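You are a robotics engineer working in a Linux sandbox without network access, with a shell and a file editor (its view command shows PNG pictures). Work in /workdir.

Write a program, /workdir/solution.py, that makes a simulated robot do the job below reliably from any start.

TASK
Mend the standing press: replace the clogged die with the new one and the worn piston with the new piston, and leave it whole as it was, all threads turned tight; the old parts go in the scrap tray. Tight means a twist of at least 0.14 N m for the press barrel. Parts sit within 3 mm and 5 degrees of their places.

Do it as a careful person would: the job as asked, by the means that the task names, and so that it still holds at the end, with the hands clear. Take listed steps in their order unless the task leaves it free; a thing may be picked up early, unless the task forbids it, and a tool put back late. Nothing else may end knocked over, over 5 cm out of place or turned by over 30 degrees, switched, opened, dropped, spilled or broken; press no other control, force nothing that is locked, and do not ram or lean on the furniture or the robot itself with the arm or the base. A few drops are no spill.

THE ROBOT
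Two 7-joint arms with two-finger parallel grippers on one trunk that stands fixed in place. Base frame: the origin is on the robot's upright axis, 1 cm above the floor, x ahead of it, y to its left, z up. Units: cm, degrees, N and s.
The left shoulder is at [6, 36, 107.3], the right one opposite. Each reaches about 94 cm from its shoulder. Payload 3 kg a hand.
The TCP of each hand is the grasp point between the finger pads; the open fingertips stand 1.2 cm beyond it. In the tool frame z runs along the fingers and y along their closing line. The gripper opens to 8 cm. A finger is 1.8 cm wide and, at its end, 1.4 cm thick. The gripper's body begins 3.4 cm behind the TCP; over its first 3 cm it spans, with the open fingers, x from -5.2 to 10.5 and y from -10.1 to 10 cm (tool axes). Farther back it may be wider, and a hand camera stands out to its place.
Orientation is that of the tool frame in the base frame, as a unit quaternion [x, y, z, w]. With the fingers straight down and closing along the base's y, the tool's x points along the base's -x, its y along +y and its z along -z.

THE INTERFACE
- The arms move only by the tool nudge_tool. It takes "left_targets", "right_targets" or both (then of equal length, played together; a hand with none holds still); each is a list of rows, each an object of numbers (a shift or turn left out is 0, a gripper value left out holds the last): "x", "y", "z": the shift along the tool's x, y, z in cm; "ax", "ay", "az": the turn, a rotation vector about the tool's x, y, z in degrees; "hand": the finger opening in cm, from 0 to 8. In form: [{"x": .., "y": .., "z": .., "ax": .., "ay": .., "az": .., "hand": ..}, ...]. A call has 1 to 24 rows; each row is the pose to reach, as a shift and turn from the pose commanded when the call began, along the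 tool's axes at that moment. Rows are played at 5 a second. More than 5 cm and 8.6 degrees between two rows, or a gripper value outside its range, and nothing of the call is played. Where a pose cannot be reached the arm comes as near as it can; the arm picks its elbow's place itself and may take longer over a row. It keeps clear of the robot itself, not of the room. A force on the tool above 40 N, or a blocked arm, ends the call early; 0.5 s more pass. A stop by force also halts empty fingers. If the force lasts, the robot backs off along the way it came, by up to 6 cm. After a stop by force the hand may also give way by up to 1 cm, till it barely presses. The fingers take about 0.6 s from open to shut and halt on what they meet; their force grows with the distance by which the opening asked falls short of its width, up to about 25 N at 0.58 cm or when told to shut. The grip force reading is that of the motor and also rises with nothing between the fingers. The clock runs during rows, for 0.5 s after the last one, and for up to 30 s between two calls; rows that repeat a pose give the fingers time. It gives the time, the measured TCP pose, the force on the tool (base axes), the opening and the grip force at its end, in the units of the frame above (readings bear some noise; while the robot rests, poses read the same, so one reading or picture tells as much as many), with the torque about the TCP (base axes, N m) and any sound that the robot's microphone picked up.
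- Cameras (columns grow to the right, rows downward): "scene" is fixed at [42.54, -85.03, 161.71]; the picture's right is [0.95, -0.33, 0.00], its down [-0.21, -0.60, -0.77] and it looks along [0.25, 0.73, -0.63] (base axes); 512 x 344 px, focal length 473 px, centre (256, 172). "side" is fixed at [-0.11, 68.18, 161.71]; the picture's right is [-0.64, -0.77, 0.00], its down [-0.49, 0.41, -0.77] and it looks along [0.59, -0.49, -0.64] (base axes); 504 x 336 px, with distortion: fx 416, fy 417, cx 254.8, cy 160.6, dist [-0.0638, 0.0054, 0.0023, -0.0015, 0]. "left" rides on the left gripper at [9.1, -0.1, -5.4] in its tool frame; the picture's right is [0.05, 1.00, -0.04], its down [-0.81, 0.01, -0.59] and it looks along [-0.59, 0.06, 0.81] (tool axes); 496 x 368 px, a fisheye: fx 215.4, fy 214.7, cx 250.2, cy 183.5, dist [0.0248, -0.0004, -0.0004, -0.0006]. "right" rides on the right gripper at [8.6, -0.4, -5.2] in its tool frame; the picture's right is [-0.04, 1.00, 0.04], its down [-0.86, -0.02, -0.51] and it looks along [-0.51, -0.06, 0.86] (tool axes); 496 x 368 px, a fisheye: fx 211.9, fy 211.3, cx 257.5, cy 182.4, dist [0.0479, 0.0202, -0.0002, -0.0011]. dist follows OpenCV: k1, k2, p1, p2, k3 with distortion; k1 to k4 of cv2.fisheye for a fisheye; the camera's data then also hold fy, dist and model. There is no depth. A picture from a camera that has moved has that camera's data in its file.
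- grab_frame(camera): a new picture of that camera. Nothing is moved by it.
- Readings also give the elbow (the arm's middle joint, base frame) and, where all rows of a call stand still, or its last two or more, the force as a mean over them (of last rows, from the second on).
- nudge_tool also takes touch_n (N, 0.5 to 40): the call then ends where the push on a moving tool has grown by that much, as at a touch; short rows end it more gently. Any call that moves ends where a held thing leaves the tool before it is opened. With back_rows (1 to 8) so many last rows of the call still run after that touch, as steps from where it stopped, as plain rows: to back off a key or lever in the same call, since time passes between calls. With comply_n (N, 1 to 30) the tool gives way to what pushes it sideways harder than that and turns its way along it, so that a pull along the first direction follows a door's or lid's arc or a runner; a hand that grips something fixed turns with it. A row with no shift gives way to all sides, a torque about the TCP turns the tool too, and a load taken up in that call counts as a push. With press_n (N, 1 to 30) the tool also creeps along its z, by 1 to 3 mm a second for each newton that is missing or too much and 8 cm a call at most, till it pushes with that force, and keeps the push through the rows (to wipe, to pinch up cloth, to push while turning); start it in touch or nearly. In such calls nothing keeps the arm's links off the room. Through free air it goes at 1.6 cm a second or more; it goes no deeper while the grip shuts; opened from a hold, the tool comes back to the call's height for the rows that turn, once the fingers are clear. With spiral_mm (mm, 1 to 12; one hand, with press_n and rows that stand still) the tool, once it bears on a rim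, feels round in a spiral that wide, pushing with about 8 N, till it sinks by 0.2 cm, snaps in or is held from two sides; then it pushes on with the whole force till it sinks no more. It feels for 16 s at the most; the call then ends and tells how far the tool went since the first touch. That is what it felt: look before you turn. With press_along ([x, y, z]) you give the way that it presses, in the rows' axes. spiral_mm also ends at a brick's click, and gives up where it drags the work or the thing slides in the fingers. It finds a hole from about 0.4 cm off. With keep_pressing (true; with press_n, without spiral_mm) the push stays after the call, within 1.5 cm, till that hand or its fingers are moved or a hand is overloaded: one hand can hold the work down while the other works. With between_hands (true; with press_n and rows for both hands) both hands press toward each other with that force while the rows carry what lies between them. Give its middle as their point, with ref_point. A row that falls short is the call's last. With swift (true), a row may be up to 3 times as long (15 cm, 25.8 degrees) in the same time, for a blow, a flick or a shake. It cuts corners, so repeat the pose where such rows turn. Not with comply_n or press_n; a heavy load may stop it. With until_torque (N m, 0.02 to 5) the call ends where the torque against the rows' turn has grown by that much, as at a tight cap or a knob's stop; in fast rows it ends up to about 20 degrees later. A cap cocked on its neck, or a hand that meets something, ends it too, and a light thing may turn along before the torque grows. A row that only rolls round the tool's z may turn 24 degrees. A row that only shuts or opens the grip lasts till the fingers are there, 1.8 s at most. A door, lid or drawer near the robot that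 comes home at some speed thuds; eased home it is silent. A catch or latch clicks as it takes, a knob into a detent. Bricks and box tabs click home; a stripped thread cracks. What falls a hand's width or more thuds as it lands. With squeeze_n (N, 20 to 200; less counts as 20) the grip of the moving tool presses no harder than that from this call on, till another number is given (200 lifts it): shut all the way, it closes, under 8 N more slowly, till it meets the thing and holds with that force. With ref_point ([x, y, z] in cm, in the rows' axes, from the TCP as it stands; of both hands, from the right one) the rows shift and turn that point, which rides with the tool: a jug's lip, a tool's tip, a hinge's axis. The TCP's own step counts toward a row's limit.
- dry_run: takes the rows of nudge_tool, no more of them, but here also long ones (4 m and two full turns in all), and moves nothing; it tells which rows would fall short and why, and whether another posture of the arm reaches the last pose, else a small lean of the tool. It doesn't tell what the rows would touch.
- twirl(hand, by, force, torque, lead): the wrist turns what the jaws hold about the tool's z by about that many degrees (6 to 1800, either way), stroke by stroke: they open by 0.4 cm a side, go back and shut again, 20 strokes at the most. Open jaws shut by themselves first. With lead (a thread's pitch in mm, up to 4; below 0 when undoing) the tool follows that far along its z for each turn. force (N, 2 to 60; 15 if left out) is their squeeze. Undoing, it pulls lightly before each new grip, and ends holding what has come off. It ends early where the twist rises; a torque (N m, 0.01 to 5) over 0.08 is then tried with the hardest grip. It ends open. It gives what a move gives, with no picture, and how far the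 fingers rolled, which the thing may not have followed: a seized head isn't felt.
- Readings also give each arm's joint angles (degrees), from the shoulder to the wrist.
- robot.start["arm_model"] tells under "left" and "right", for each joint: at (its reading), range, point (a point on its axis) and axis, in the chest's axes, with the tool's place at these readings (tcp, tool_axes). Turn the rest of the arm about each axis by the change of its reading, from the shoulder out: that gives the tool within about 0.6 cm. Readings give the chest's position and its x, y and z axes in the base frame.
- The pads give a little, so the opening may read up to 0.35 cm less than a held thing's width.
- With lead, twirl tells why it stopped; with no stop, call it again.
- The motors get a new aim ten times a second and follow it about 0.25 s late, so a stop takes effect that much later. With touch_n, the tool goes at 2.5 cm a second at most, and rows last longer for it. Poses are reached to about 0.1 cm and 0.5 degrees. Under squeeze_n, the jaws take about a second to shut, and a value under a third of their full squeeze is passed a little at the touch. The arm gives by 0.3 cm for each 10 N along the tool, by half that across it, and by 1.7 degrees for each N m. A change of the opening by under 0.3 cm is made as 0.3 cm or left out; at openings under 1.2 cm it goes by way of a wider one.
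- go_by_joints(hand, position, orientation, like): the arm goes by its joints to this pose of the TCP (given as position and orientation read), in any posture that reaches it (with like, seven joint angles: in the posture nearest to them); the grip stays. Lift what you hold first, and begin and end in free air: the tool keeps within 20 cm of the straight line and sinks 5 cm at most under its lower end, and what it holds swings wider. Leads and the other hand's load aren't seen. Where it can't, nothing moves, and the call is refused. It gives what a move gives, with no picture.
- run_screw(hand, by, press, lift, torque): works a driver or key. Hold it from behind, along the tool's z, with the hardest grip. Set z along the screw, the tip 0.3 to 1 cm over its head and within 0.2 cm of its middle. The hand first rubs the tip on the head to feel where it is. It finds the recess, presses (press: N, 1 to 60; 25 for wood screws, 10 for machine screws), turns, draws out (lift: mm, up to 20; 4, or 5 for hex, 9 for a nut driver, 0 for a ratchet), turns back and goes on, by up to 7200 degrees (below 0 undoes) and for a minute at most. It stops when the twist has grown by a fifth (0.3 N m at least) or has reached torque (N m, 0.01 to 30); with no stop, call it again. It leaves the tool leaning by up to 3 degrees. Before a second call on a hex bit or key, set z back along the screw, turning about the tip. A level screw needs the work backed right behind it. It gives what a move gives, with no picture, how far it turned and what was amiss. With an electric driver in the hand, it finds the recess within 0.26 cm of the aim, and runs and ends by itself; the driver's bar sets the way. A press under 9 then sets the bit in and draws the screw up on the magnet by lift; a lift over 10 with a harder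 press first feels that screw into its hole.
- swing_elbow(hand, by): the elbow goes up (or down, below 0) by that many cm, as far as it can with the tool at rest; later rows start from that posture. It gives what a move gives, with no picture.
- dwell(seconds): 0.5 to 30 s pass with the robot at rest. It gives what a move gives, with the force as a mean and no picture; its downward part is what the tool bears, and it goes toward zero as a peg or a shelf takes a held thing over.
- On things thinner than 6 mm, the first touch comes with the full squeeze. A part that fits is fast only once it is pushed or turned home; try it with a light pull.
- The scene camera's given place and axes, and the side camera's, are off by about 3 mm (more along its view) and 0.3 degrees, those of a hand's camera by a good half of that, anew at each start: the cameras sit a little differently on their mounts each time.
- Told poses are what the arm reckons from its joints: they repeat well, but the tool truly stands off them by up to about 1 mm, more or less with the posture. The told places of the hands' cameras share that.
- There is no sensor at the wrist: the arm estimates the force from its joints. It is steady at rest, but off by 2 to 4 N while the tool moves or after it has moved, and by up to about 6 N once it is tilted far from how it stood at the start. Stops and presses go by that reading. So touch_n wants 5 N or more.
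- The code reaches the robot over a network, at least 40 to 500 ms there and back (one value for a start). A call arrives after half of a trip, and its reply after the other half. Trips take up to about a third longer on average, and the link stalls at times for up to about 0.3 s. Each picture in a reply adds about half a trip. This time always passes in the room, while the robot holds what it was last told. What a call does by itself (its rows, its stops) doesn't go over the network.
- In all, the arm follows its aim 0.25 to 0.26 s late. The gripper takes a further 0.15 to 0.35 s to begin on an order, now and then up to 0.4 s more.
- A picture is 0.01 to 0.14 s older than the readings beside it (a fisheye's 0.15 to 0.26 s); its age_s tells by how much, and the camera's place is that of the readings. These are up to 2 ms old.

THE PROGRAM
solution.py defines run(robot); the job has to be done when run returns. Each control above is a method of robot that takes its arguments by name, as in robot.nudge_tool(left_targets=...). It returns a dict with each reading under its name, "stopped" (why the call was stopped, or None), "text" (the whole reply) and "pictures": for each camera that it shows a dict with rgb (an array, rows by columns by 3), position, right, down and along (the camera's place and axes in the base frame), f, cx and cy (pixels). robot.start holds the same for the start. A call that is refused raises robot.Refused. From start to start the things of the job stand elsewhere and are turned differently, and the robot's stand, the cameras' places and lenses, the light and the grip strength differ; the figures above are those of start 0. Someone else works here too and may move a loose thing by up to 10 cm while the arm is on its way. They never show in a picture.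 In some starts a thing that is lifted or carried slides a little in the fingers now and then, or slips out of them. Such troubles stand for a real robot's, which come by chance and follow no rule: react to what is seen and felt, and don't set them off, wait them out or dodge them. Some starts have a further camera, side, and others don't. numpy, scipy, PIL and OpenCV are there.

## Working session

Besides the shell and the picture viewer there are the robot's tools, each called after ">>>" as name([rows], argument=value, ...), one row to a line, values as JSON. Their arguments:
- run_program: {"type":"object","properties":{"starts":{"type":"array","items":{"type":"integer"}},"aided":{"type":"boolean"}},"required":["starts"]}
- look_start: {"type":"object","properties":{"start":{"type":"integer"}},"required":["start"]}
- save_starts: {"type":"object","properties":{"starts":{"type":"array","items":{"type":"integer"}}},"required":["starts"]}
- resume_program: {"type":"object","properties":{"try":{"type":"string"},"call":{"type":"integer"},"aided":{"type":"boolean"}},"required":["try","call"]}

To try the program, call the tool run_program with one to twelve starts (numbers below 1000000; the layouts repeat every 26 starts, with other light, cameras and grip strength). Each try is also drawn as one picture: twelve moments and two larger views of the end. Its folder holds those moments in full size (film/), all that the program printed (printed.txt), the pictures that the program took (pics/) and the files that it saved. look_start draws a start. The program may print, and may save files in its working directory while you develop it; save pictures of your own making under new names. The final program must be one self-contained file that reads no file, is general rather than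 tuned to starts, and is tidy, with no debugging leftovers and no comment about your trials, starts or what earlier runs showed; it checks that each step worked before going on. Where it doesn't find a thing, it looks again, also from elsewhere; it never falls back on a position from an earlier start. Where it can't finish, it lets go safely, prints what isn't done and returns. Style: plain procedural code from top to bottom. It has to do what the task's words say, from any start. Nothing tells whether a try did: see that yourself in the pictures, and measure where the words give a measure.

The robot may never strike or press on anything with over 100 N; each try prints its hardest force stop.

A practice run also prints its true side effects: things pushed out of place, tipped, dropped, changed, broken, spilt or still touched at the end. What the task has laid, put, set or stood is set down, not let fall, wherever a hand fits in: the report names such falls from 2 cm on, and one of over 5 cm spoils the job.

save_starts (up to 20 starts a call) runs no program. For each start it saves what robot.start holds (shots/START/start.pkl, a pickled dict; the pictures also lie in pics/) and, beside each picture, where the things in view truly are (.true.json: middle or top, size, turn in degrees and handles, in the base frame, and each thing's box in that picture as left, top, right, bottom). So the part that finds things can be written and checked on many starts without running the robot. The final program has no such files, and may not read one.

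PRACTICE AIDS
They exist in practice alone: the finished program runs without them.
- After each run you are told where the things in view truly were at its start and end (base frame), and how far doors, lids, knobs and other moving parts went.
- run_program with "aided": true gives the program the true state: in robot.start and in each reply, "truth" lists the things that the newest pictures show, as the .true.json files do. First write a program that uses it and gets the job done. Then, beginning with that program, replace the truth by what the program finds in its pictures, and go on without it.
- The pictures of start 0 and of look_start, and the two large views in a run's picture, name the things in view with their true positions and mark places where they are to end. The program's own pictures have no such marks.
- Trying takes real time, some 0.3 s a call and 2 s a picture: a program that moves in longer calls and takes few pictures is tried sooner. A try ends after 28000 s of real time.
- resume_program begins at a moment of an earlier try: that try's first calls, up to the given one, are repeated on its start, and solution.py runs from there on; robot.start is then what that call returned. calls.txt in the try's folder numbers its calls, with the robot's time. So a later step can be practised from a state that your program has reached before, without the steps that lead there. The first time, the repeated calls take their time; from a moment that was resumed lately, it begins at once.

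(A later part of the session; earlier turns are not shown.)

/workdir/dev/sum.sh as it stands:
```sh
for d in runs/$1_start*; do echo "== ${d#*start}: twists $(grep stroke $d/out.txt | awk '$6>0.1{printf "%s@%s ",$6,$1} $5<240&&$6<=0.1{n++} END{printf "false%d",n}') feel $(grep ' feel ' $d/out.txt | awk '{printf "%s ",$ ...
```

>>> run_program(starts=[26,33,41,42,51,29,117,123,116,105], aided=true)

```text
start 26: the program ran to its end; ended at 498 s after 255 calls; force stops 0; side effects: hp piston old on the floor; tin ring1 was pushed out of place; hp piston old was dropped, not set down; picture: runs/021_start26/film.png
truly, at the start (base frame, cm): press stand middle [66.0, 9.6, 80.5], turned -87.0 degrees; new die middle [80.2, 30.3, 74.9], turned -109.0 degrees; new piston middle [67.2, 27.4, 76.4], turned -162.0 degrees; press bar middle [66.0, 9.6, 86.7], turned -87.0 degrees; press barrel middle [66.0, 9.6, 80.8], turned -87.0 degrees; worn piston middle [66.0, 9.6, 82.7], turned -87.0 degrees; scrap tray top [71.0, -13.9, 73.5], turned -90.0 degrees; spares block middle [76.3, 31.9, 74.4], turned -88.0 degrees; folded red t-shirt middle [68.3, 54.2, 76.2], turned -84.0 degrees; folded white t-shirt middle [68.0, 54.5, 74.1], turned -87.0 degrees; scrap tray middle [71.0, -13.9, 74.6], turned -90.0 degrees; metal ring mould middle [77.0, 6.4, 74.0], turned -95.0 degrees
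truly, at the end (base frame, cm): press stand middle [66.0, 9.6, 80.5], turned -87.0 degrees; new die middle [80.2, 30.3, 74.9], turned -109.0 degrees; new piston middle [67.2, 27.4, 76.4], turned -162.0 degrees; press bar middle [84.1, 22.1, 73.7], turned -147.0 degrees; press barrel middle [66.0, 9.6, 80.8], turned -87.0 degrees; worn piston middle [-15.0, 36.7, 0.4], turned 105.0 degrees; scrap tray top [71.0, -13.9, 73.5], turned -90.0 degrees; folded red t-shirt middle [68.3, 54.2, 76.2], turned -84.0 degrees; folded white t-shirt middle [68.0, 54.5, 74.1], turned -87.0 degrees; square tray middle [73.0, -36.6, 74.4], turned -85.0 degrees
Stopped, as the worn piston is nowhere to be seen. Not done: scrap worn piston, unscrew ba | 256 calls 514 s

start 33: the program ran to its end; ended at 819 s after 420 calls; force stops 0; side effects: none; picture: runs/021_start33/film.png
truly, at the start (base frame, cm): press stand middle [64.0, 0.5, 81.2], turned -96.0 degrees; new die middle [72.9, 17.8, 74.4], turned 34.0 degrees; new piston middle [71.1, 26.4, 77.1], turned 135.0 degrees; press bar middle [64.0, 0.5, 87.3], turned -96.0 degrees; press barrel middle [64.0, 0.5, 81.5], turned -96.0 degrees; worn piston middle [64.0, 0.5, 83.3], turned -96.0 degrees; scrap tray top [68.5, -22.6, 74.2], turned -96.0 degrees; scrap tray middle [68.5, -22.6, 75.3], turned -96.0 degrees; square tray middle [68.1, -44.0, 75.1], turned -92.0 degrees; spares block middle [81.3, 21.7, 75.1], turned -50.0 degrees; metal ring mould middle [85.3, -39.0, 74.8], turned -141.0 degrees; folded red t-shirt middle [74.4, 46.7, 76.9], turned -91.0 degrees; metal ring mould middle [77.2, -1.8, 74.8], turned -101.0 degrees
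truly, at the end (base frame, cm): press stand middle [64.2, 0.3, 81.2], turned -96.0 degrees; new die middle [72.9, 17.8, 74.4], turned 34.0 degrees; new piston middle [71.1, 26.4, 77.1], turned 135.0 degrees; press bar middle [82.1, 10.0, 74.4], turned 34.0 degrees; press barrel middle [60.7, 69.0, 61.0], turned -64.0 degrees; clogged die middle [64.2, 0.3, 79.2], turned -95.0 degrees; worn piston middle [67.4, -21.6, 75.5], turned 164.0 degrees; scrap tray top [68.5, -22.6, 74.2], turned -96.0 degrees; square tray middle [68.1, -44.0, 75.1], turned -92.0 degrees; folded red t-shirt middle [74.4, 47.0, 76.9], turned -92.0 degrees; folded white t-shirt middle [74.1, 47.2, 74.8], turned -95.0 degrees
Stopped, as the barrel is nowhere to be seen. Not done: put_aside barrel, scrap clogged di | 421 calls 784 s

start 41: the program ran to its end; ended at 1209 s after 644 calls; force stops 0; side effects: hp piston old was dropped, not set down; worn piston was let fall 10 cm into its place; picture: runs/021_start41/film.png
truly, at the start (base frame, cm): press stand middle [64.6, 6.2, 81.3], turned -83.0 degrees; new die middle [77.2, 28.4, 75.9], turned -10.0 degrees; new piston middle [78.2, 18.3, 77.4], turned -157.0 degrees; press bar middle [64.6, 6.2, 87.3], turned -83.0 degrees; press barrel middle [64.6, 6.2, 81.6], turned -83.0 degrees; worn piston middle [64.6, 6.2, 83.4], turned -83.0 degrees; scrap tray top [72.7, -19.8, 74.6], turned -90.0 degrees; scrap tray middle [72.7, -19.8, 75.6], turned -90.0 degrees; square tray middle [66.2, -42.9, 75.6], turned -92.0 degrees; metal ring mould middle [84.9, -33.0, 75.1], turned -174.0 degrees; metal ring mould middle [75.4, -0.7, 75.1], turned -102.0 degrees
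truly, at the end (base frame, cm): press stand middle [64.7, 6.2, 81.3], turned -84.0 degrees; new die middle [64.7, 6.2, 79.5], turned -13.0 degrees; new piston middle [64.7, 6.2, 83.4], turned -170.0 degrees; press bar middle [64.7, 6.3, 87.3], turned -84.0 degrees; press barrel middle [64.7, 6.2, 81.6], turned -7.0 degrees; clogged die middle [72.8, -16.2, 75.2], turned -60.0 degrees; worn piston middle [74.4, -23.3, 75.9], turned -155.0 degrees; scrap tray top [72.7, -19.8, 74.6], turned -90.0 degrees; square tray middle [66.2, -42.9, 75.6], turned -92.0 degrees; folded red t-shirt middle [72.6, 47.8, 77.3], turned -91.0 degrees; folded white t-shirt middle [72.3, 48.2, 75.2], turned -94.0 degrees
The press is mended. | 645 calls 1199 s

start 42: the program ran to its end; ended at 2029 s after 992 calls; force stops 0; side effects: none; picture: runs/021_start42/film.png
truly, at the start (base frame, cm): press stand middle [63.6, 5.3, 81.0], turned -85.0 degrees; new die middle [70.6, 19.9, 75.3], turned -163.0 degrees; new piston middle [73.5, 29.6, 78.1], turned 119.0 degrees; press bar middle [63.6, 5.3, 87.2], turned -85.0 degrees; press barrel middle [63.6, 5.3, 81.3], turned -85.0 degrees; worn piston middle [63.6, 5.3, 83.1], turned -85.0 degrees; scrap tray top [77.5, -19.6, 73.9], turned -109.0 degrees; scrap tray middle [77.5, -19.6, 74.8], turned -109.0 degrees; square tray middle [72.8, -41.9, 74.8], turned -87.0 degrees; spares block middle [73.3, 26.2, 74.8], turned -93.0 degrees
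truly, at the end (base frame, cm): press stand middle [63.6, 5.3, 81.0], turned -85.0 degrees; new die middle [70.6, 19.9, 75.3], turned -163.0 degrees; new piston middle [73.5, 29.6, 78.1], turned 119.0 degrees; press bar middle [78.3, 13.9, 74.2], turned 55.0 degrees; press barrel middle [63.6, 5.3, 81.3], turned -85.0 degrees; worn piston middle [68.8, -26.6, 74.8], turned 73.0 degrees; scrap tray top [77.5, -19.6, 73.9], turned -109.0 degrees; folded red t-shirt middle [70.8, 49.0, 76.6], turned -86.0 degrees; square tray middle [70.0, -40.5, 74.8], turned -104.0 degrees; folded white t-shirt middle [70.5, 49.4, 74.5], turned -88.0 degrees
Stopped, as too many tries. Not done: scrap worn piston, unscrew barrel, put_aside barrel, | 993 calls 1605 s

start 51: the program ran to its end; ended at 1121 s after 639 calls; force stops 0; side effects: none; picture: runs/021_start51/film.png
truly, at the start (base frame, cm): press stand middle [67.7, 24.7, 82.3], turned -77.0 degrees; new die middle [72.0, 43.1, 76.4], turned 89.0 degrees; new piston middle [65.5, 49.7, 78.0], turned 126.0 degrees; press bar middle [67.7, 24.7, 88.8], turned -77.0 degrees; press barrel middle [67.7, 24.7, 82.7], turned -149.0 degrees; worn piston middle [67.7, 24.7, 84.5], turned -77.0 degrees; scrap tray top [75.2, 1.5, 74.9], turned -91.0 degrees
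truly, at the end (base frame, cm): press stand middle [67.7, 24.9, 82.3], turned -76.0 degrees; new die middle [67.7, 25.0, 80.2], turned 143.0 degrees; new piston middle [67.7, 25.0, 84.5], turned 119.0 degrees; press bar middle [67.7, 24.9, 88.8], turned -76.0 degrees; press barrel middle [67.7, 24.9, 82.5], turned -2.0 degrees; clogged die middle [78.4, -0.2, 75.6], turned -73.0 degrees; worn piston middle [72.9, 4.9, 78.4], turned -90.0 degrees; scrap tray top [75.2, 1.5, 74.9], turned -91.0 degrees; folded red t-shirt middle [62.0, 69.2, 77.5], turned -75.0 degrees; spares block middle [72.7, 50.3, 75.9], turned -118.0 degrees; folded white t-shirt middle [61.7, 69.5, 75.5], turned -78.0 degrees
The press is mended. | 640 calls 1202 s

start 29: the program ran to its end; ended at 438 s after 232 calls; force stops 0; side effects: none; picture: runs/021_start29/film.png
truly, at the start (base frame, cm): press stand middle [61.8, 12.0, 82.0], turned -89.0 degrees; new die middle [76.3, 37.9, 76.6], turned -23.0 degrees; new piston middle [69.0, 33.1, 78.1], turned 79.0 degrees; press bar middle [61.8, 12.0, 87.9], turned -89.0 degrees; press barrel middle [61.8, 12.0, 82.3], turned 129.0 degrees; worn piston middle [61.8, 12.0, 84.0], turned -89.0 degrees; scrap tray top [73.9, -9.1, 75.2], turned -89.0 degrees; scrap tray middle [73.9, -9.1, 76.2], turned -89.0 degrees; metal ring mould middle [76.2, 8.6, 75.9], turned -93.0 degrees; square tray middle [74.3, -35.5, 76.1], turned -84.0 degrees
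truly, at the end (base frame, cm): press stand middle [61.8, 12.0, 82.0], turned -89.0 degrees; new die middle [76.3, 37.9, 76.6], turned -23.0 degrees; new piston middle [69.0, 33.1, 78.1], turned 79.0 degrees; press bar middle [80.0, 15.9, 75.5], turned -39.0 degrees; press barrel middle [61.8, 12.0, 82.3], turned 129.0 degrees; worn piston middle [61.8, 11.9, 84.0], turned -86.0 degrees; scrap tray top [73.9, -9.1, 75.2], turned -89.0 degrees; folded red t-shirt middle [65.9, 56.1, 77.9], turned -82.0 degrees; folded white t-shirt middle [65.6, 56.5, 75.9], turned -85.0 degrees; spares block middle [73.3, 37.1, 76.1], turned -70.0 degrees; square tray middle [74.3, -35.5, 76.1], turned -84.0 degrees
Stopped, as the worn piston is nowhere to be seen. Not done: scrap worn piston, unscrew ba | 233 calls 437 s

start 117: the program ran to its end; ended at 994 s after 610 calls; force stops 0; side effects: hp piston old was dropped, not set down; clogged die was let fall 5 cm into its place; worn piston was let fall 10 cm into its place; picture: runs/021_start117/film.png
truly, at the start (base frame, cm): press stand middle [63.7, 13.2, 81.9], turned -83.0 degrees; new die middle [81.6, 19.7, 74.6], turned 10.0 degrees; new piston middle [77.3, 24.1, 78.7], turned -74.0 degrees; press bar middle [63.7, 13.2, 88.6], turned -83.0 degrees; press barrel middle [63.7, 13.2, 82.2], turned -83.0 degrees; worn piston middle [63.7, 13.2, 84.2], turned -83.0 degrees; scrap tray top [74.9, -21.0, 74.2], turned -88.0 degrees; scrap tray middle [74.9, -21.0, 75.1], turned -88.0 degrees; folded red t-shirt middle [71.9, 48.1, 76.9], turned -86.0 degrees; metal ring mould middle [78.7, -0.1, 74.8], turned -97.0 degrees; spares block middle [75.7, 24.8, 75.3], turned -109.0 degrees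; folded white t-shirt middle [71.6, 48.4, 74.8], turned -89.0 degrees
truly, at the end (base frame, cm): press stand middle [63.8, 13.3, 81.9], turned -83.0 degrees; new die middle [63.8, 13.4, 79.8], turned -23.0 degrees; new piston middle [63.8, 13.4, 84.2], turned -88.0 degrees; press bar middle [63.8, 13.4, 88.6], turned 97.0 degrees; press barrel middle [63.8, 13.3, 82.2], turned -33.0 degrees; clogged die middle [76.5, -22.1, 74.9], turned 180.0 degrees; worn piston middle [73.0, -18.8, 77.9], turned -101.0 degrees; scrap tray top [74.9, -21.0, 74.2], turned -88.0 degrees; folded red t-shirt middle [71.9, 48.1, 76.9], turned -86.0 degrees; folded white t-shirt middle [71.6, 48.4, 74.8], turned -89.0 degrees; square tray middle [72.9, -44.9, 75.2], turned -82.0 degrees
The press is mended. | 611 calls 1000 s

start 123: the program ran to its end; ended at 1361 s after 766 calls; force stops 0; side effects: hp piston old was dropped, not set down; worn piston was let fall 8 cm into its place; picture: runs/021_start123/film.png
truly, at the start (base frame, cm): press stand middle [68.0, 7.2, 82.9], turned -116.0 degrees; new die middle [78.1, 22.9, 76.7], turned 176.0 degrees; new piston middle [84.4, 23.5, 79.7], turned 94.0 degrees; press bar middle [68.0, 7.2, 89.6], turned -116.0 degrees; press barrel middle [68.0, 7.2, 83.2], turned -116.0 degrees; worn piston middle [68.0, 7.2, 85.2], turned -116.0 degrees; scrap tray top [72.0, -19.6, 75.1], turned -95.0 degrees; scrap tray middle [72.0, -19.6, 76.0], turned -95.0 degrees; square tray middle [61.7, -40.4, 76.0], turned -103.0 degrees; metal ring mould middle [81.1, -34.1, 75.8], turned 167.0 degrees; metal ring mould middle [78.6, -0.7, 75.8], turned -112.0 degrees; ring post middle [91.2, -36.6, 81.2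], turned -111.0 degrees
truly, at the end (base frame, cm): press stand middle [68.1, 7.1, 82.9], turned -116.0 degrees; new die middle [78.1, 23.0, 76.7], turned 176.0 degrees; new piston middle [84.4, 23.6, 79.7], turned 94.0 degrees; press bar middle [66.0, 24.0, 75.4], turned -106.0 degrees; press barrel middle [81.8, 16.2, 76.8], turned -5.0 degrees; clogged die middle [68.1, 7.1, 80.7], turned -116.0 degrees; worn piston middle [69.2, -19.2, 78.8], turned -128.0 degrees; scrap tray top [72.0, -19.6, 75.1], turned -95.0 degrees; square tray middle [61.7, -40.4, 76.0], turned -103.0 degrees
Stopped, as too many tries. Not done: put_aside barrel, scrap clogged die, install new die | 767 calls 1290 s

start 116: the program ran to its end; ended at 1272 s after 741 calls; force stops 0; side effects: hp piston old was dropped, not set down; worn piston was let fall 17 cm into its place; picture: runs/021_start116/film.png
truly, at the start (base frame, cm): press stand middle [63.5, 0.9, 81.2], turned -90.0 degrees; new die middle [66.1, 18.5, 73.9], turned 27.0 degrees; new piston middle [74.9, 29.2, 78.1], turned -160.0 degrees; press bar middle [63.5, 0.9, 87.9], turned -90.0 degrees; press barrel middle [63.5, 0.9, 81.5], turned -90.0 degrees; worn piston middle [63.5, 0.9, 83.5], turned -90.0 degrees; scrap tray top [73.1, -23.0, 73.5], turned -92.0 degrees; spares block middle [72.2, 26.8, 74.6], turned -78.0 degrees; folded red t-shirt middle [66.7, 46.6, 76.2], turned -85.0 degrees; scrap tray middle [73.1, -23.0, 74.6], turned -92.0 degrees; metal ring mould middle [74.9, -1.3, 74.1], turned -95.0 degrees; folded white t-shirt middle [66.4, 47.0, 74.2], turned -87.0 degrees
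truly, at the end (base frame, cm): press stand middle [63.5, 1.1, 81.2], turned -90.0 degrees; new die middle [63.5, 1.1, 79.1], turned 74.0 degrees; new piston middle [63.5, 1.1, 83.5], turned 170.0 degrees; press bar middle [63.5, 1.1, 87.9], turned -91.0 degrees; press barrel middle [63.5, 1.1, 81.5], turned -49.0 degrees; clogged die middle [72.8, -25.2, 74.3], turned 139.0 degrees; worn piston middle [72.1, -19.6, 75.0], turned -100.0 degrees; scrap tray top [73.1, -23.0, 73.5], turned -92.0 degrees; folded red t-shirt middle [66.7, 46.6, 76.2], turned -85.0 degrees; folded white t-shirt middle [66.4, 47.0, 74.2], turned -87.0 degrees; square tray middle [70.4, -45.8, 74.5], turned -83.0 degrees
The press is mended. | 742 calls 1272 s

start 105: the program ran to its end; ended at 1185 s after 725 calls; force stops 0; side effects: none; picture: runs/021_start105/film.png
truly, at the start (base frame, cm): press stand middle [72.2, 3.9, 81.6], turned -110.0 degrees; new die middle [81.9, 26.1, 74.5], turned -169.0 degrees; new piston middle [82.2, 32.2, 77.3], turned -56.0 degrees; press bar middle [72.2, 3.9, 88.1], turned -110.0 degrees; press barrel middle [72.2, 3.9, 81.9], turned -110.0 degrees; worn piston middle [72.2, 3.9, 83.8], turned -110.0 degrees; scrap tray top [71.7, -19.9, 74.1], turned -112.0 degrees; scrap tray middle [71.7, -19.9, 75.1], turned -112.0 degrees; metal ring mould middle [78.8, 0.7, 74.7], turned -98.0 degrees; spares block middle [70.6, 27.9, 75.2], turned -84.0 degrees; metal ring mould middle [86.3, -29.7, 74.7], turned 143.0 degrees; square tray middle [71.9, -45.1, 75.1], turned -87.0 degrees
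truly, at the end (base frame, cm): press stand middle [72.5, 4.0, 81.6], turned -110.0 degrees; new die middle [72.5, 4.1, 79.5], turned -160.0 degrees; new piston middle [72.6, 4.0, 83.8], turned 74.0 degrees; press bar middle [72.5, 4.0, 88.1], turned -111.0 degrees; press barrel middle [72.5, 4.0, 81.9], turned -78.0 degrees; clogged die middle [74.6, -21.1, 74.8], turned 170.0 degrees; worn piston middle [68.5, -21.0, 77.7], turned -120.0 degrees; scrap tray top [71.7, -19.9, 74.1], turned -112.0 degrees; folded red t-shirt middle [73.2, 49.0, 76.9], turned -88.0 degrees; square tray middle [71.9, -45.1, 75.1], turned -87.0 degrees; folded white t-shirt middle [72.9, 49.3, 74.8], turned -90.0 degrees; spares block middle [70.6, 27.9, 75.2], turned -84.0 degrees
The press is mended. | 726 calls 1171 s
```

```bash
cd /workdir && ls && wc -l src/*.py dev/*.py && sh dev/sum.sh 021
```

```text
crop.py
dev
mk.sh
mont.py
pics
runs
shots
solution.py
src
start0
v
   151 src/a_motion.py
   195 src/b_vision.py
    94 src/c_fit.py
   321 src/d_find.py
   287 src/e_plan.py
   226 src/f_watch.py
   488 src/g_job.py
    35 dev/armchk.py
     9 dev/calls.py
    33 dev/col.py
    18 dev/drop.py
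    18 dev/e1.py
    35 dev/e2.py
    12 dev/e3.py
    29 dev/e4.py
    41 dev/e5.py
    61 dev/e6.py
    35 dev/e7.py
    30 dev/e8.py
     4 dev/ed.py
    21 dev/lay.py
    74 dev/lib0.py
    14 dev/logs.py
    15 dev/mk_grasps.py
    55 dev/off.py
    23 dev/s1.py
    20 dev/shape.py
    13 dev/show.py
    17 dev/t_bar.py
    12 dev/t_bar2.py
    10 dev/t_cal.py
    15 dev/t_dark.py
    11 dev/t_dbg.py
    16 dev/t_grasp.py
    17 dev/t_map.py
    12 dev/t_mate.py
    33 dev/t_parts.py
     9 dev/t_peck.py
    30 dev/t_plan.py
    14 dev/t_press.py
    19 dev/t_rank.py
     4 dev/t_remap.py
    15 dev/t_slide.py
    11 dev/t_slip.py
    11 dev/t_tight.py
     7 dev/t_tray.py
    19 dev/t_white.py
     6 dev/timing.py
    75 dev/wrap.py
  2720 total
== 105: twists 0.26@475 false0 feel 0.43 0.01 -0.02 -0.01 0.00  pecks 3 0 2 0 3 3 bumps 
   336 DROPPED barrel to (array([-17.19,   3.33,   3.43]), 0)
   336 tighten barrel: the left hand stopped on its way (dropped)
   496 DROPPED new piston to (array([-9.58,  7.88,  1.46]), 87)
   496 install new piston: the left hand stopped on its way (dropped)
   543 DROPPED new piston to (array([-9.84,  8.31,  1.46]), 87)
   543 install new piston: the left hand stopped on its way (dropped)
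== 116: twists 0.20@562 0.12@590 0.22@602 0.21@614 0.23@625 false2 feel -0.29 0.01 -0.01 -0.01 -0.01  pecks 0 3 2 3 9 bumps 
   121 DROPPED worn piston to (array([-19.53,  -8.33,   1.81]), 87)
   121 scrap worn piston: the right hand stopped on its way (dropped)
   323 DROPPED new die to (array([20.71,  1.43,  0.76]), 0)
   323 install new die: the left hand stopped on its way (dropped)
   365 DROPPED new die to (array([20.61,  1.53,  0.76]), 0)
   365 install new die: the left hand stopped on its way (dropped)
   408 install new die: lifting the new die was stopped ( the held thing left the tool; the commanded pose is no
== 117: twists 0.21@510 0.27@521 false4 feel 0.20 -0.04 -0.05 0.00 -0.02  pecks 0 3 2 3 3 bumps 
   107 DROPPED worn piston to (array([-31.58,  -5.08,   3.86]), 0)
   107 scrap worn piston: the right hand stopped on its way (dropped)
   281 DROPPED clogged die to (array([-35.1 ,  -8.  ,   0.99]), 0)
   281 scrap clogged die: the right hand stopped on its way (dropped)
   338 DROPPED new die to (array([  3.8 , -17.65,   0.7 ]), 0)
   338 install new die: the left hand stopped on its way (dropped)
== 123: twists false0 feel -0.05  pecks 0 bumps 
   121 DROPPED worn piston to (array([-21.88, -12.  ,   3.89]), 0)
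   121 scrap worn piston: the right hand stopped on its way (dropped)
   271 DROPPED barrel to (array([13.3 , -7.99,  2.  ]), 98)
   271 put_aside barrel: the left hand stopped on its way (dropped)
   302 put_aside barrel: there is no way to move the barrel as it lies
   322 put_aside barrel: there is no way to move the barrel as it lies
   346 put_aside barrel: there is no way to move the barrel as it lies
   366 put_aside barrel: there is no way to move the barrel as it lies
   386 put_aside barrel: there is no way to move the barrel as it lies
   406 put_aside barrel: there is no way to move the barrel as it lies
   426 put_aside barrel: there is no way to move the barrel as it lies
   446 put_aside barrel: there is no way to move the barrel as it lies
== 26: twists false0 feel 0.15  pecks 0 bumps 
   85 DROPPED bar to (array([  5.05, -16.53,   2.56]), 172)
   85 put_aside bar: the left hand stopped on its way (dropped)
   150 DROPPED worn piston to (array([ 31.85,  82.18, -74.94]), 87)
   150 scrap worn piston: the right hand stopped on its way (dropped)
   253 Stopped, as the worn piston is nowhere to be seen. Not done: scrap worn piston, unscrew barrel, put_aside
== 29: twists false0 feel 0.07  pecks 0 bumps 
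   109 scrap worn piston: lifting the worn piston was stopped ( the held thing left the tool; the commanded pose
   231 Stopped, as the worn piston is nowhere to be seen. Not done: scrap worn piston, unscrew barrel, put_aside
== 33: twists false0 feel 0.11  pecks 0 bumps 
   117 DROPPED worn piston to (array([-8.41, -2.1 ,  6.01]), 87)
   117 scrap worn piston: the right hand stopped on its way (dropped)
   312 DROPPED barrel to (array([ 70.75,  10.88, -13.31]), 55)
   312 put_aside barrel: the left hand stopped on its way (dropped)
   418 Stopped, as the barrel is nowhere to be seen. Not done: put_aside barrel, scrap clogged die, install new 
== 41: twists 0.27@549 false7 feel 0.33 -0.02 -0.02 0.02 0.00  pecks 3 2 3 3 bumps 
   111 DROPPED worn piston to (array([-4.99, -8.01,  1.4 ]), 87)
   111 scrap worn piston: the right hand stopped on its way (dropped)
   163 DROPPED worn piston to (array([-32.75,  -6.9 ,   1.83]), 87)
   163 scrap worn piston: the left hand stopped on its way (dropped)
== 42: twists false0 feel 0.00  pecks 0 bumps 
   116 DROPPED worn piston to (array([-34.96,  -1.33,   1.35]), 87)
   116 scrap worn piston: the right hand stopped on its way (dropped)
   156 scrap worn piston: the hand met something on its way to the worn piston
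   191 scrap worn piston: the fingers missed the worn piston
   233 scrap worn piston: the fingers missed the worn piston
   268 scrap worn piston: the fingers missed the worn piston
   305 scrap worn piston: the fingers missed the worn piston
   345 scrap worn piston: the hand met something on its way to the worn piston
   382 scrap worn piston: the hand met something on its way to the worn piston
   420 scrap worn piston: the hand met something on its way to the worn piston
   458 scrap worn piston: the hand met something on its way to the worn piston
   495 scrap worn piston: the hand met something on its way to the worn piston
== 51: twists 0.23@544 false0 feel 0.22 -0.01 -0.02 0.01 -0.02  pecks 3 2 3 3 bumps 
   92 DROPPED bar to (array([ 6.91, -5.1 ,  4.78]), 18)
   92 put_aside bar: the left hand stopped on its way (dropped)
   136 DROPPED bar to (array([ 1.5 , -8.27,  3.7 ]), 162)
   136 put_aside bar: the left hand stopped on its way (dropped)
   179 DROPPED bar to (array([ 13.02, -16.47,   4.98]), 177)
   179 put_aside bar: the left hand stopped on its way (dropped)
```

```bash
cd /workdir && cat src/a_motion.py src/b_vision.py src/c_fit.py
```

```text
"""Mend the standing press: a new die and a new piston go in, the old ones go in the scrap tray.

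Lengths are in cm and angles in degrees. Every thing is a few boxes and cylinders whose edges are
fitted to the hand cameras' pictures; every fit of one part in another is checked by touch.
"""
import itertools
from types import SimpleNamespace

import cv2
import numpy as np
from scipy import ndimage
from scipy.spatial.transform import Rotation

UP = np.array([0.0, 0.0, 1.0])
SHOULDER = {"left": np.array([6.0, 36.0, 107.3]), "right": np.array([6.0, -36.0, 107.3])}
SIDE = {"left": 1.0, "right": -1.0}
FINGERTIP = 1.22
HARDEST = 200

cell = SimpleNamespace()


class Stuck(Exception):
    """A step of the job cannot be done."""


class Mishap(Exception):
    """One try at a step went wrong."""


# ---------------------------------------------------------------- geometry

def unit(v):
    return v / (np.linalg.norm(v, axis=-1, keepdims=True) + 1e-12)


def length(v):
    return np.linalg.norm(v, axis=-1)


def wrap(angle, low=-180.0):
    return (angle - low) % 360.0 + low


def turn(vector):
    return Rotation.from_rotvec(np.array(vector, float), degrees=True).as_matrix()


def turn_vector(axes):
    return Rotation.from_matrix(axes).as_rotvec(degrees=True)


def swing(a, b):
    """The rotation vector that takes direction a to direction b the short way."""
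    normal = np.cross(a, b)
    return unit(normal) * np.degrees(np.arctan2(length(normal), a @ b))


def heading(yaw):
    return np.array([np.cos(np.radians(yaw)), np.sin(np.radians(yaw)), 0.0])


def bearing(v):
    return np.degrees(np.arctan2(v[..., 1], v[..., 0]))


def at_height(point, z):
    return np.array([point[0], point[1], z])


def facing(yaw, lean=(0.0, 0.0, 0.0)):
    """Tool axes with the fingers down and the camera looking along yaw, then tipped by lean."""
    return turn(lean) @ turn(UP * yaw) @ np.diag([-1.0, 1.0, -1.0])


def yaw_and_lean(hand, point, axes):
    """The inverse of facing, with the yaw counted within the wrist's range."""
    lean = swing(-UP, axes[:, 2])
    outward = bearing(point - SHOULDER[hand])
    yaw = bearing(-(turn(-lean) @ axes)[:, 0])
    return outward + SIDE[hand] * wrap(SIDE[hand] * (yaw - outward), -225.0), lean


# ---------------------------------------------------------------- arm motion

def tool(hand):
    """The measured place and axes of a hand's TCP."""
    axes = Rotation.from_quat(cell.reading[hand + "_orientation"]).as_matrix()
    return np.array(cell.reading[hand + "_position"], float), axes


def opening(hand):
    return cell.reading[hand + "_gripper_width"]


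def play(hand, poses, width=None, **options):
    """Play base-frame poses as one call and keep track of the commanded pose. Gives the stop."""
    start, start_axes = cell.aim[hand]
    rows = []
    for point, axes in poses:
        numbers = np.r_[(point - start) @ start_axes, turn_vector(start_axes.T @ axes)]
        rows.append(dict(zip(("x", "y", "z", "ax", "ay", "az"), numbers.round(4).tolist())))
        if width is not None:
            rows[-1]["hand"] = float(width)
    cell.reading = cell.robot.nudge_tool(**{hand + "_targets": rows}, **options)
    point, axes = tool(hand)
    miss, twist = poses[-1][0] - point, turn_vector(poses[-1][1] @ axes.T)
    if cell.reading["stopped"] or length(miss) > 0.25 or length(twist) > 1.2:
        cell.aim[hand] = point, axes
    else:
        cell.aim[hand] = point + 0.5 * miss, turn(0.5 * twist) @ axes
    return cell.reading["stopped"]


def line(hand, start, end, step, spin=7.0):
    """Poses from one pose to another, turning the way the wrist can."""
    yaw_a, lean_a = yaw_and_lean(hand, *start)
    yaw_b, lean_b = yaw_and_lean(hand, *end)
    angle = np.hypot(yaw_b - yaw_a, 1.3 * length(lean_b - lean_a))
    count = int(max(1, np.ceil(length(end[0] - start[0]) / step), np.ceil(angle / spin)))
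    return [(start[0] + t * (end[0] - start[0]),
             facing(yaw_a + t * (yaw_b - yaw_a), lean_a + t * (lean_b - lean_a)))
            for t in np.arange(1, count + 1) / count]


def move(hand, point, axes=None, step=3.0, **options):
    """Go straight to a pose. Gives None on arrival, else why the tool stopped."""
    axes = cell.aim[hand][1] if axes is None else axes
    while True:
        poses = line(hand, cell.aim[hand], (point, axes), step)
        stop = play(hand, poses[:24], **options)
        if not stop and length(tool(hand)[0] - poses[:24][-1][0]) > 1.0:
            stop = "the arm fell short"
        if stop or len(poses) <= 24:
            return stop


def settle(hand, point, axes, within=0.035):
    """Trim the pose until the readings agree with it."""
    for _ in range(4):
        here, here_axes = tool(hand)
        if length((here - point) * [1, 1, 0.5]) < within and length(turn_vector(axes @ here_axes.T)) < 7 * within:
            return
        play(hand, [(point, axes)])


def grip(hand, width, squeeze=HARDEST):
    """Drive the fingers to an opening and give the opening that they reach."""
    cell.reading = cell.robot.nudge_tool(**{hand + "_targets": [{"hand": float(width)}] * 2}, squeeze_n=squeeze)
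    return opening(hand)


# ---------------------------------------------------------------- shapes of the things

def box(x, y, z):
    spans = np.array([s if np.ndim(s) else (-s, s) for s in (x, y, z)], float)
    return "box", spans.mean(1), (spans[:, 1] - spans[:, 0]) / 2


def cylinder(radius, z, x=0.0, kind="cylinder"):
    return kind, np.array([x, 0.0, sum(z) / 2]), np.array([radius, radius, (z[1] - z[0]) / 2])


def hole(radius, z, x=0.0):
    return cylinder(radius, (z, z), x, "hole")


# Proportions of a press whose bar is 27 long; the true size is measured.
ROD_X, ROD_TOP, NECK_TOP = 11.5, 15.4, 5.45
SHAPES = {
    "stand": [box(13.5, 3.0, (3.0, 4.6)), box((-13, -10), 4.5, (0, 3.0)),
              box((10, 13), 4.5, (0, 3.0)), cylinder(1.84, (4.6, NECK_TOP)),
              cylinder(0.39, (4.6, ROD_TOP), -ROD_X), cylinder(0.39, (4.6, ROD_TOP), ROD_X)],
    "bar": [box(13.5, 1.5, 0.7), *(hole(0.49, z, x) for z in (-0.7, 0.7) for x in (-ROD_X, ROD_X))],
    "barrel": [cylinder(2.22, (-3.4, -1.2)), cylinder(1.53, (-1.2, 3.4)), hole(1.3, 3.4)],
    "piston": [cylinder(1.19, (-3.5, 2.15)), cylinder(1.5, (2.15, 3.5))],
    "die": [cylinder(1.5, (-0.7, 0.7))],
    "block": [box(7.0, 4.0, (0, 1.2)), cylinder(1.88, (1.2, 2.8), 3.5), hole(1.27, 2.8, 3.5)],
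}
BEVEL = {"die": 0.045, "barrel": 0.02}


def thing(shape, point, axes=np.eye(3)):
    return dict(solids=SHAPES[shape], shape=shape, point=np.array(point, float), axes=axes, scale=cell.scale)


def to_base(item, points):
    return item["point"] + (np.asarray(points) * item["scale"]) @ item["axes"].T


def to_own(item, points):
    return (points - item["point"]) @ item["axes"] / item["scale"]


def hand_solids(width):
    """The fingers and the front of the gripper's body, in tool axes."""
    solids = [box(2.2, 10.1, (-10.0, -3.4))]
    for side in (-1, 1):
        for inner, outer, z in ((0.0, 1.45, (0.0, FINGERTIP)), (0.0, 2.3, (-1.5, 0.0)), (0.3, 3.2, (-3.4, -1.5))):
            solids.append(box(1.0, sorted((side * (width / 2 + inner), side * (width / 2 + outer))), z))
    return solids


def screened(item, eye, points, skin=0.03):
    """Which points have a solid of the item between them and the eye."""
    start = to_own(item, eye)
    rays = to_own(item, points) - start + 1e-9
    found = np.zeros(len(points), bool)
    for kind, middle, half in item["solids"]:
        if kind == "hole":
            continue
        origin, half = start - middle, half - skin - BEVEL.get(item["shape"], 0.0)
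        planes = np.stack([(-half - origin) / rays, (half - origin) / rays])
        enter, leave = planes.min(0), planes.max(0)
        if kind == "cylinder":
            square = (rays[:, :2] ** 2).sum(1)
            nearest = -(rays[:, :2] @ origin[:2]) / square
            chord = np.sqrt(np.maximum(nearest ** 2 - (origin[:2] @ origin[:2] - half[0] ** 2) / square, 0))
            enter[:, 0], leave[:, 0] = nearest - chord, nearest + chord
        found |= np.maximum(enter.max(1), 0) < np.minimum(leave.min(1), 1)
    return found


def outline(item, eye, spacing):
    """Points and directions along the item's edges as seen from the eye, in its own axes."""
    eye = to_own(item, eye)
    points, directions, segments = [], [], []
    for kind, middle, half in item["solids"]:
        if kind == "box":
            for k in range(3):
                for signs in ((0, 1, 1), (0, 1, -1), (0, -1, 1), (0, -1, -1)):
                    segments.append((middle + half * np.roll(signs, k), half * np.eye(3)[k]))
            continue
        angles = np.linspace(0, 2 * np.pi, max(10, int(12 * half[0] / spacing)), endpoint=False)
        ring = np.stack([np.cos(angles), np.sin(angles), 0 * angles], 1)
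        bevel = BEVEL.get(item["shape"], 0.0) * (kind == "cylinder")
        for end in {bevel - half[2], half[2] - bevel}:
            points.append(middle + (half[0] - bevel) * ring + end * UP)
            directions.append(np.cross(UP, ring))
        spread = np.degrees(np.arccos(min(1.0, half[0] / length((eye - middle)[:2]))))
        if kind == "cylinder" and spread > 20:
            for side in (-1, 1):
                segments.append((middle + half[0] * heading(bearing(eye - middle) + side * spread), half * UP))
    for middle, half in segments:
        count = max(2, int(2 * length(half) / spacing))
        points.append(middle + np.outer((np.arange(count) + 0.5) / count * 2 - 1, half))
        directions.append(np.tile(unit(half), (count, 1)))
    return np.vstack(points), np.vstack(directions)


# ---------------------------------------------------------------- pictures

def camera(view):
    """The place and axes of a view's camera, with the correction found for its bracket."""
    trim = cell.trim[view["hand"]]
    return view["eye"] + view["tool"][1] @ trim[:3], view["axes"] @ turn(trim[3:])


def project(view, points):
    eye, axes = camera(view)
    local = (points - eye) @ axes
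    off_axis = length(local[..., :2]) + 1e-9
    angle = np.minimum(np.arctan2(off_axis, local[..., 2]), 1.5)
    bent = angle * np.polyval(np.r_[view["dist"][::-1], 1.0], angle ** 2)
    return local[..., :2] * (bent / off_axis)[..., None] * view["focal"] + view["centre"]


def sample(image, pixels):
    flat = pixels.reshape(-1, 2).astype(np.float32)
    grid = np.resize(flat, (len(flat) // 1000 + 1, 1000, 2))
    values = cv2.remap(image, grid, None, cv2.INTER_LINEAR).reshape((-1,) + image.shape[2:])
    return values[:len(flat)].reshape(pixels.shape[:-1] + image.shape[2:])


def ramp(values, zero, one):
    return np.clip((values - zero) / (one - zero), 0, 1)


def covered(view, item):
    """The pixels that an item covers."""
    mask = np.zeros(view["rgb"].shape[:2], np.uint8)
    for kind, middle, half in item["solids"]:
        # The lens bends long boxes, so they are drawn piece by piece.
        way = np.eye(3)[half.argmax()]
        count = int(np.ceil(half.max() / 2)) if kind == "box" else 1
        piece = half * (1 - way + way / count)
        for k in range(1 - count, count, 2):
            solid = kind, middle + k * way * piece, piece
            pixels = project(view, to_base(item, outline(dict(item, solids=[solid]), view["eye"], 0.4)[0]))
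            cv2.fillConvexPoly(mask, cv2.convexHull(pixels.round().astype(np.int32)), 1)
    return mask > 0


def make_view(hand, picture):
    """A hand camera's picture with its geometry. The white gripper in it tells the colour cast."""
    point, axes = tool(hand)
    view = dict(hand=hand, tool=(point, axes), eye=np.array(picture["position"], float),
                axes=np.stack([picture[k] for k in ("right", "down", "along")], 1), dist=np.array(picture["dist"]),
                focal=np.array([picture["f"], picture["fy"]]), centre=np.array([picture["cx"], picture["cy"]]),
                rgb=picture["rgb"].astype(np.float32))
    rows, columns = np.indices(view["rgb"].shape[:2])
    lens = np.hypot(columns - picture["cx"], rows - picture["cy"]) < 0.48 * rows.shape[1]
    gripper = dict(point=point, axes=axes, scale=1.0, solids=hand_solids(opening(hand)))
    view["clear"] = ndimage.binary_erosion(lens & ~covered(view, gripper), iterations=3).astype(np.float32)
    body = lens & covered(view, dict(gripper, solids=[box(1.2, 6.0, (-7.0, -3.9))]))
    logs = np.log(cv2.GaussianBlur(view["rgb"], (0, 0), 0.8) + 4)
    view.update(red=logs[..., 0] - logs[..., 1], blue=logs[..., 2] - logs[..., 1], light=logs.mean(2))
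    if body.any() and len(cell.casts[hand]) < 10:
        cell.casts[hand].append([np.median(view["red"][body]), np.median(view["blue"][body])])
    return view


def look(hand):
    """A fresh view, taken once the lagging camera has caught up with the arm."""
    cell.reading = cell.robot.dwell(seconds=0.5)
    return make_view(hand, cell.robot.grab_frame(camera=hand)["pictures"][hand])


def colour_map(view, colour):
    """How well each pixel has one of the colours of the job's things (0 to 1)."""
    cast = np.mean(cell.casts[view["hand"]], 0).tolist()
    red, blue, light = view["red"] - cast[0], view["blue"] - cast[1], view["light"]
    glare = ramp(light, 5.33, 5.43)
    warm, purple = red - blue, red + blue
    table = ramp(warm, -0.17, -0.3) * ramp(blue, -0.2, -0.08) * (1 - glare)
    if colour == "table":
        return table
    if colour == "wood":
        return ramp(red, 0.12, 0.22) * ramp(blue, -0.65, -0.45)
    if colour == "red":
        return ramp(red, 0.2, 0.3) * ramp(purple, 0.08, 0.22)
    if colour == "tan":
        return ramp(warm, 0.02, 0.12) * ramp(red, 0.3, 0.2) * ramp(blue, -0.45, -0.3)
    if colour == "pink":
        return ramp(purple, 0.08, 0.2) * ramp(blue, -0.06, 0.03) * ramp(red, 0.0, 0.1)
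    light = light - np.average(light, weights=table * view["clear"] + 1e-6)
    if colour == "brass":
        brass = ramp(purple, -0.15, -0.35) * ramp(red, -0.3, -0.15)
        return np.maximum(brass, glare * ndimage.maximum_filter(brass, 25))
    if colour == "white":
        return ramp(warm, -0.28, -0.18) * ramp(warm + 0.2 * np.minimum(light, 0.3), 0.24, 0.14) \
            * ramp(np.abs(purple), 0.22, 0.12) * ramp(light, -0.8, -0.4)
    # Tarnished brass, with pale plugs in its holes.
    light = ndimage.grey_opening(light, 5)
    return ramp(warm - 0.1 * light, 0.0, 0.12) * ramp(red, 0.32, 0.22) * ramp(np.abs(purple + 0.22), 0.38, 0.24) \
        * ramp(light, 0.35, 0.12)


# ---------------------------------------------------------------- fitting shapes to edges

OPPONENT = np.array([[0.4, 0.9, 0.45], [0.4, -0.9, 0.45], [0.2, 0.0, -0.9]], np.float32)


def seen_edges(view, items, others, spacing):
    """The items' edge points that a view shows: owner, own place, pixel and normal in the picture."""
    eye = camera(view)[0]
    outlines = [outline(item, eye, spacing) for item in items]
    owner = np.concatenate([np.full(len(points), k) for k, (points, _) in enumerate(outlines)])
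    points = np.vstack([to_base(item, points) for item, (points, _) in zip(items, outlines)])
    ahead = np.vstack([to_base(item, points + 0.01 * ways) for item, (points, ways) in zip(items, outlines)])
    pixels = project(view, points)
    normals = unit(project(view, ahead) - pixels)[:, ::-1] * [1, -1]
    keep = sample(view["clear"], pixels) > 0.9
    for item in [*items, *others]:
        keep[keep] = ~screened(item, eye, points[keep])
    return owner[keep], np.vstack([points for points, _ in outlines])[keep], pixels[keep], normals[keep]


def nearest_edges(view, pixels, normals, reach):
    """How far along each normal the picture's best edge lies, and how distinct it is (0 to 1)."""
    steps = np.arange(-reach - 2, reach + 2.1, 0.5)
    grid = pixels[:, None] + steps[:, None] * normals[:, None]
    along = (normals[:, ::-1] * [1, -1])[:, None]
    colours = sum(sample(view["rgb"], grid + k * along) for k in (-1, 0, 1)) @ OPPONENT / 3
    slope = length(ndimage.gaussian_filter1d(colours, 1.5, axis=1, order=1, mode="nearest"))
    slope *= 2 / (colours[..., 0].mean(1, keepdims=True) + 40)
    peaks = (slope >= np.roll(slope, 1, 1)) & (slope >= np.roll(slope, -1, 1)) & (np.abs(steps) <= reach)
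    best = (np.sqrt(slope) * peaks * np.exp(-0.7 * (steps / reach) ** 2)).argmax(1)
    before, top, after = (slope[np.arange(len(best)), best + k] for k in (-1, 0, 1))
    offsets = steps[best] + np.clip(0.25 * (after - before) / (2 * top - before - after + 1e-9), -0.25, 0.25)
    return offsets, ramp(top, 0.02, 0.09) * peaks.any(1)


def crowded(pixels, normals):
    """Which edge points run so close beside another edge that blur merges the two."""
    gaps = pixels[None] - pixels[:, None]
    across = np.abs((gaps * normals[:, None]).sum(2))
    return ((across > 0.6) & (across < 3.5) & (length(gaps) < 5) & (np.abs(normals @ normals.T) > 0.97)).any(1)


def fit(build, spread, views, others=(), reaches=(5, 3, 2, 2), spacing=0.3, trim_spread=()):
    """Adjust the numbers of build(numbers), a list of items, till their edges lie on the pictures'.

    spread says how far each number may be expected to lie from zero. With trim_spread the place of
    the camera on its bracket is corrected too. Gives the items and the share of edges that match.
    """
    count, hand = len(spread), views[0]["hand"]
    spread, trim = np.r_[spread, trim_spread], cell.trim[hand]
    numbers, share = np.zeros(len(spread)), 0.0

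    def adopt(trial):
        if trim_spread:
            cell.trim[hand] = trim + trial[count:]
        return build(trial[:count])

    def misses(trial):
        items, rows = adopt(trial), []
        for view, owner, own, targets, normals, _ in matches:
            points = np.vstack([to_base(item, own[owner == k]) for k, item in enumerate(items)])
            rows.append(((project(view, points) - targets) * normals).sum(1))
        return np.concatenate(rows)

    for reach in reaches:
        matches = []
        for view in views:
            owner, own, pixels, normals = seen_edges(view, adopt(numbers), others, spacing)
            if len(owner) > 3:
                offsets, weights = nearest_edges(view, pixels, normals, reach)
                weights = np.stack([weights, np.where(crowded(pixels, normals), 0.15, 1.0)], 1)
                matches.append((view, owner, own, pixels + offsets[:, None] * normals, normals, weights))
        if not matches:
            return adopt(numbers), 0.0
        distinct, alone = np.vstack([match[-1] for match in matches]).T
        errors = misses(numbers)
        slopes = np.stack([(misses(numbers + 1e-3 * step) - errors) / 1e-3 for step in np.diag(spread)], 1)
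        change = np.zeros(len(spread))
        for _ in range(4):
            weights = distinct * alone / (1 + ((errors + slopes @ change) / (0.25 * reach)) ** 2) ** 2
            change = -np.linalg.solve(slopes.T @ (slopes * weights[:, None]) + np.eye(len(spread)),
                                      slopes.T @ (weights * errors) + numbers / spread)
        numbers += change * spread
        share = np.average(np.sqrt(distinct) * np.exp(-(errors + slopes @ change) ** 2 / 2), weights=alone)
    return adopt(numbers), share


def shifted(items, shift, rotation=(0.0, 0.0, 0.0), growth=0.0):
    """The items moved, turned and scaled as one body about the first one's origin."""
    pivot, axes = items[0]["point"], turn(rotation)
    return [dict(item, point=pivot + shift + axes @ (item["point"] - pivot) * (1 + growth),
                 axes=axes @ item["axes"], scale=item["scale"] * (1 + growth)) for item in items]
```

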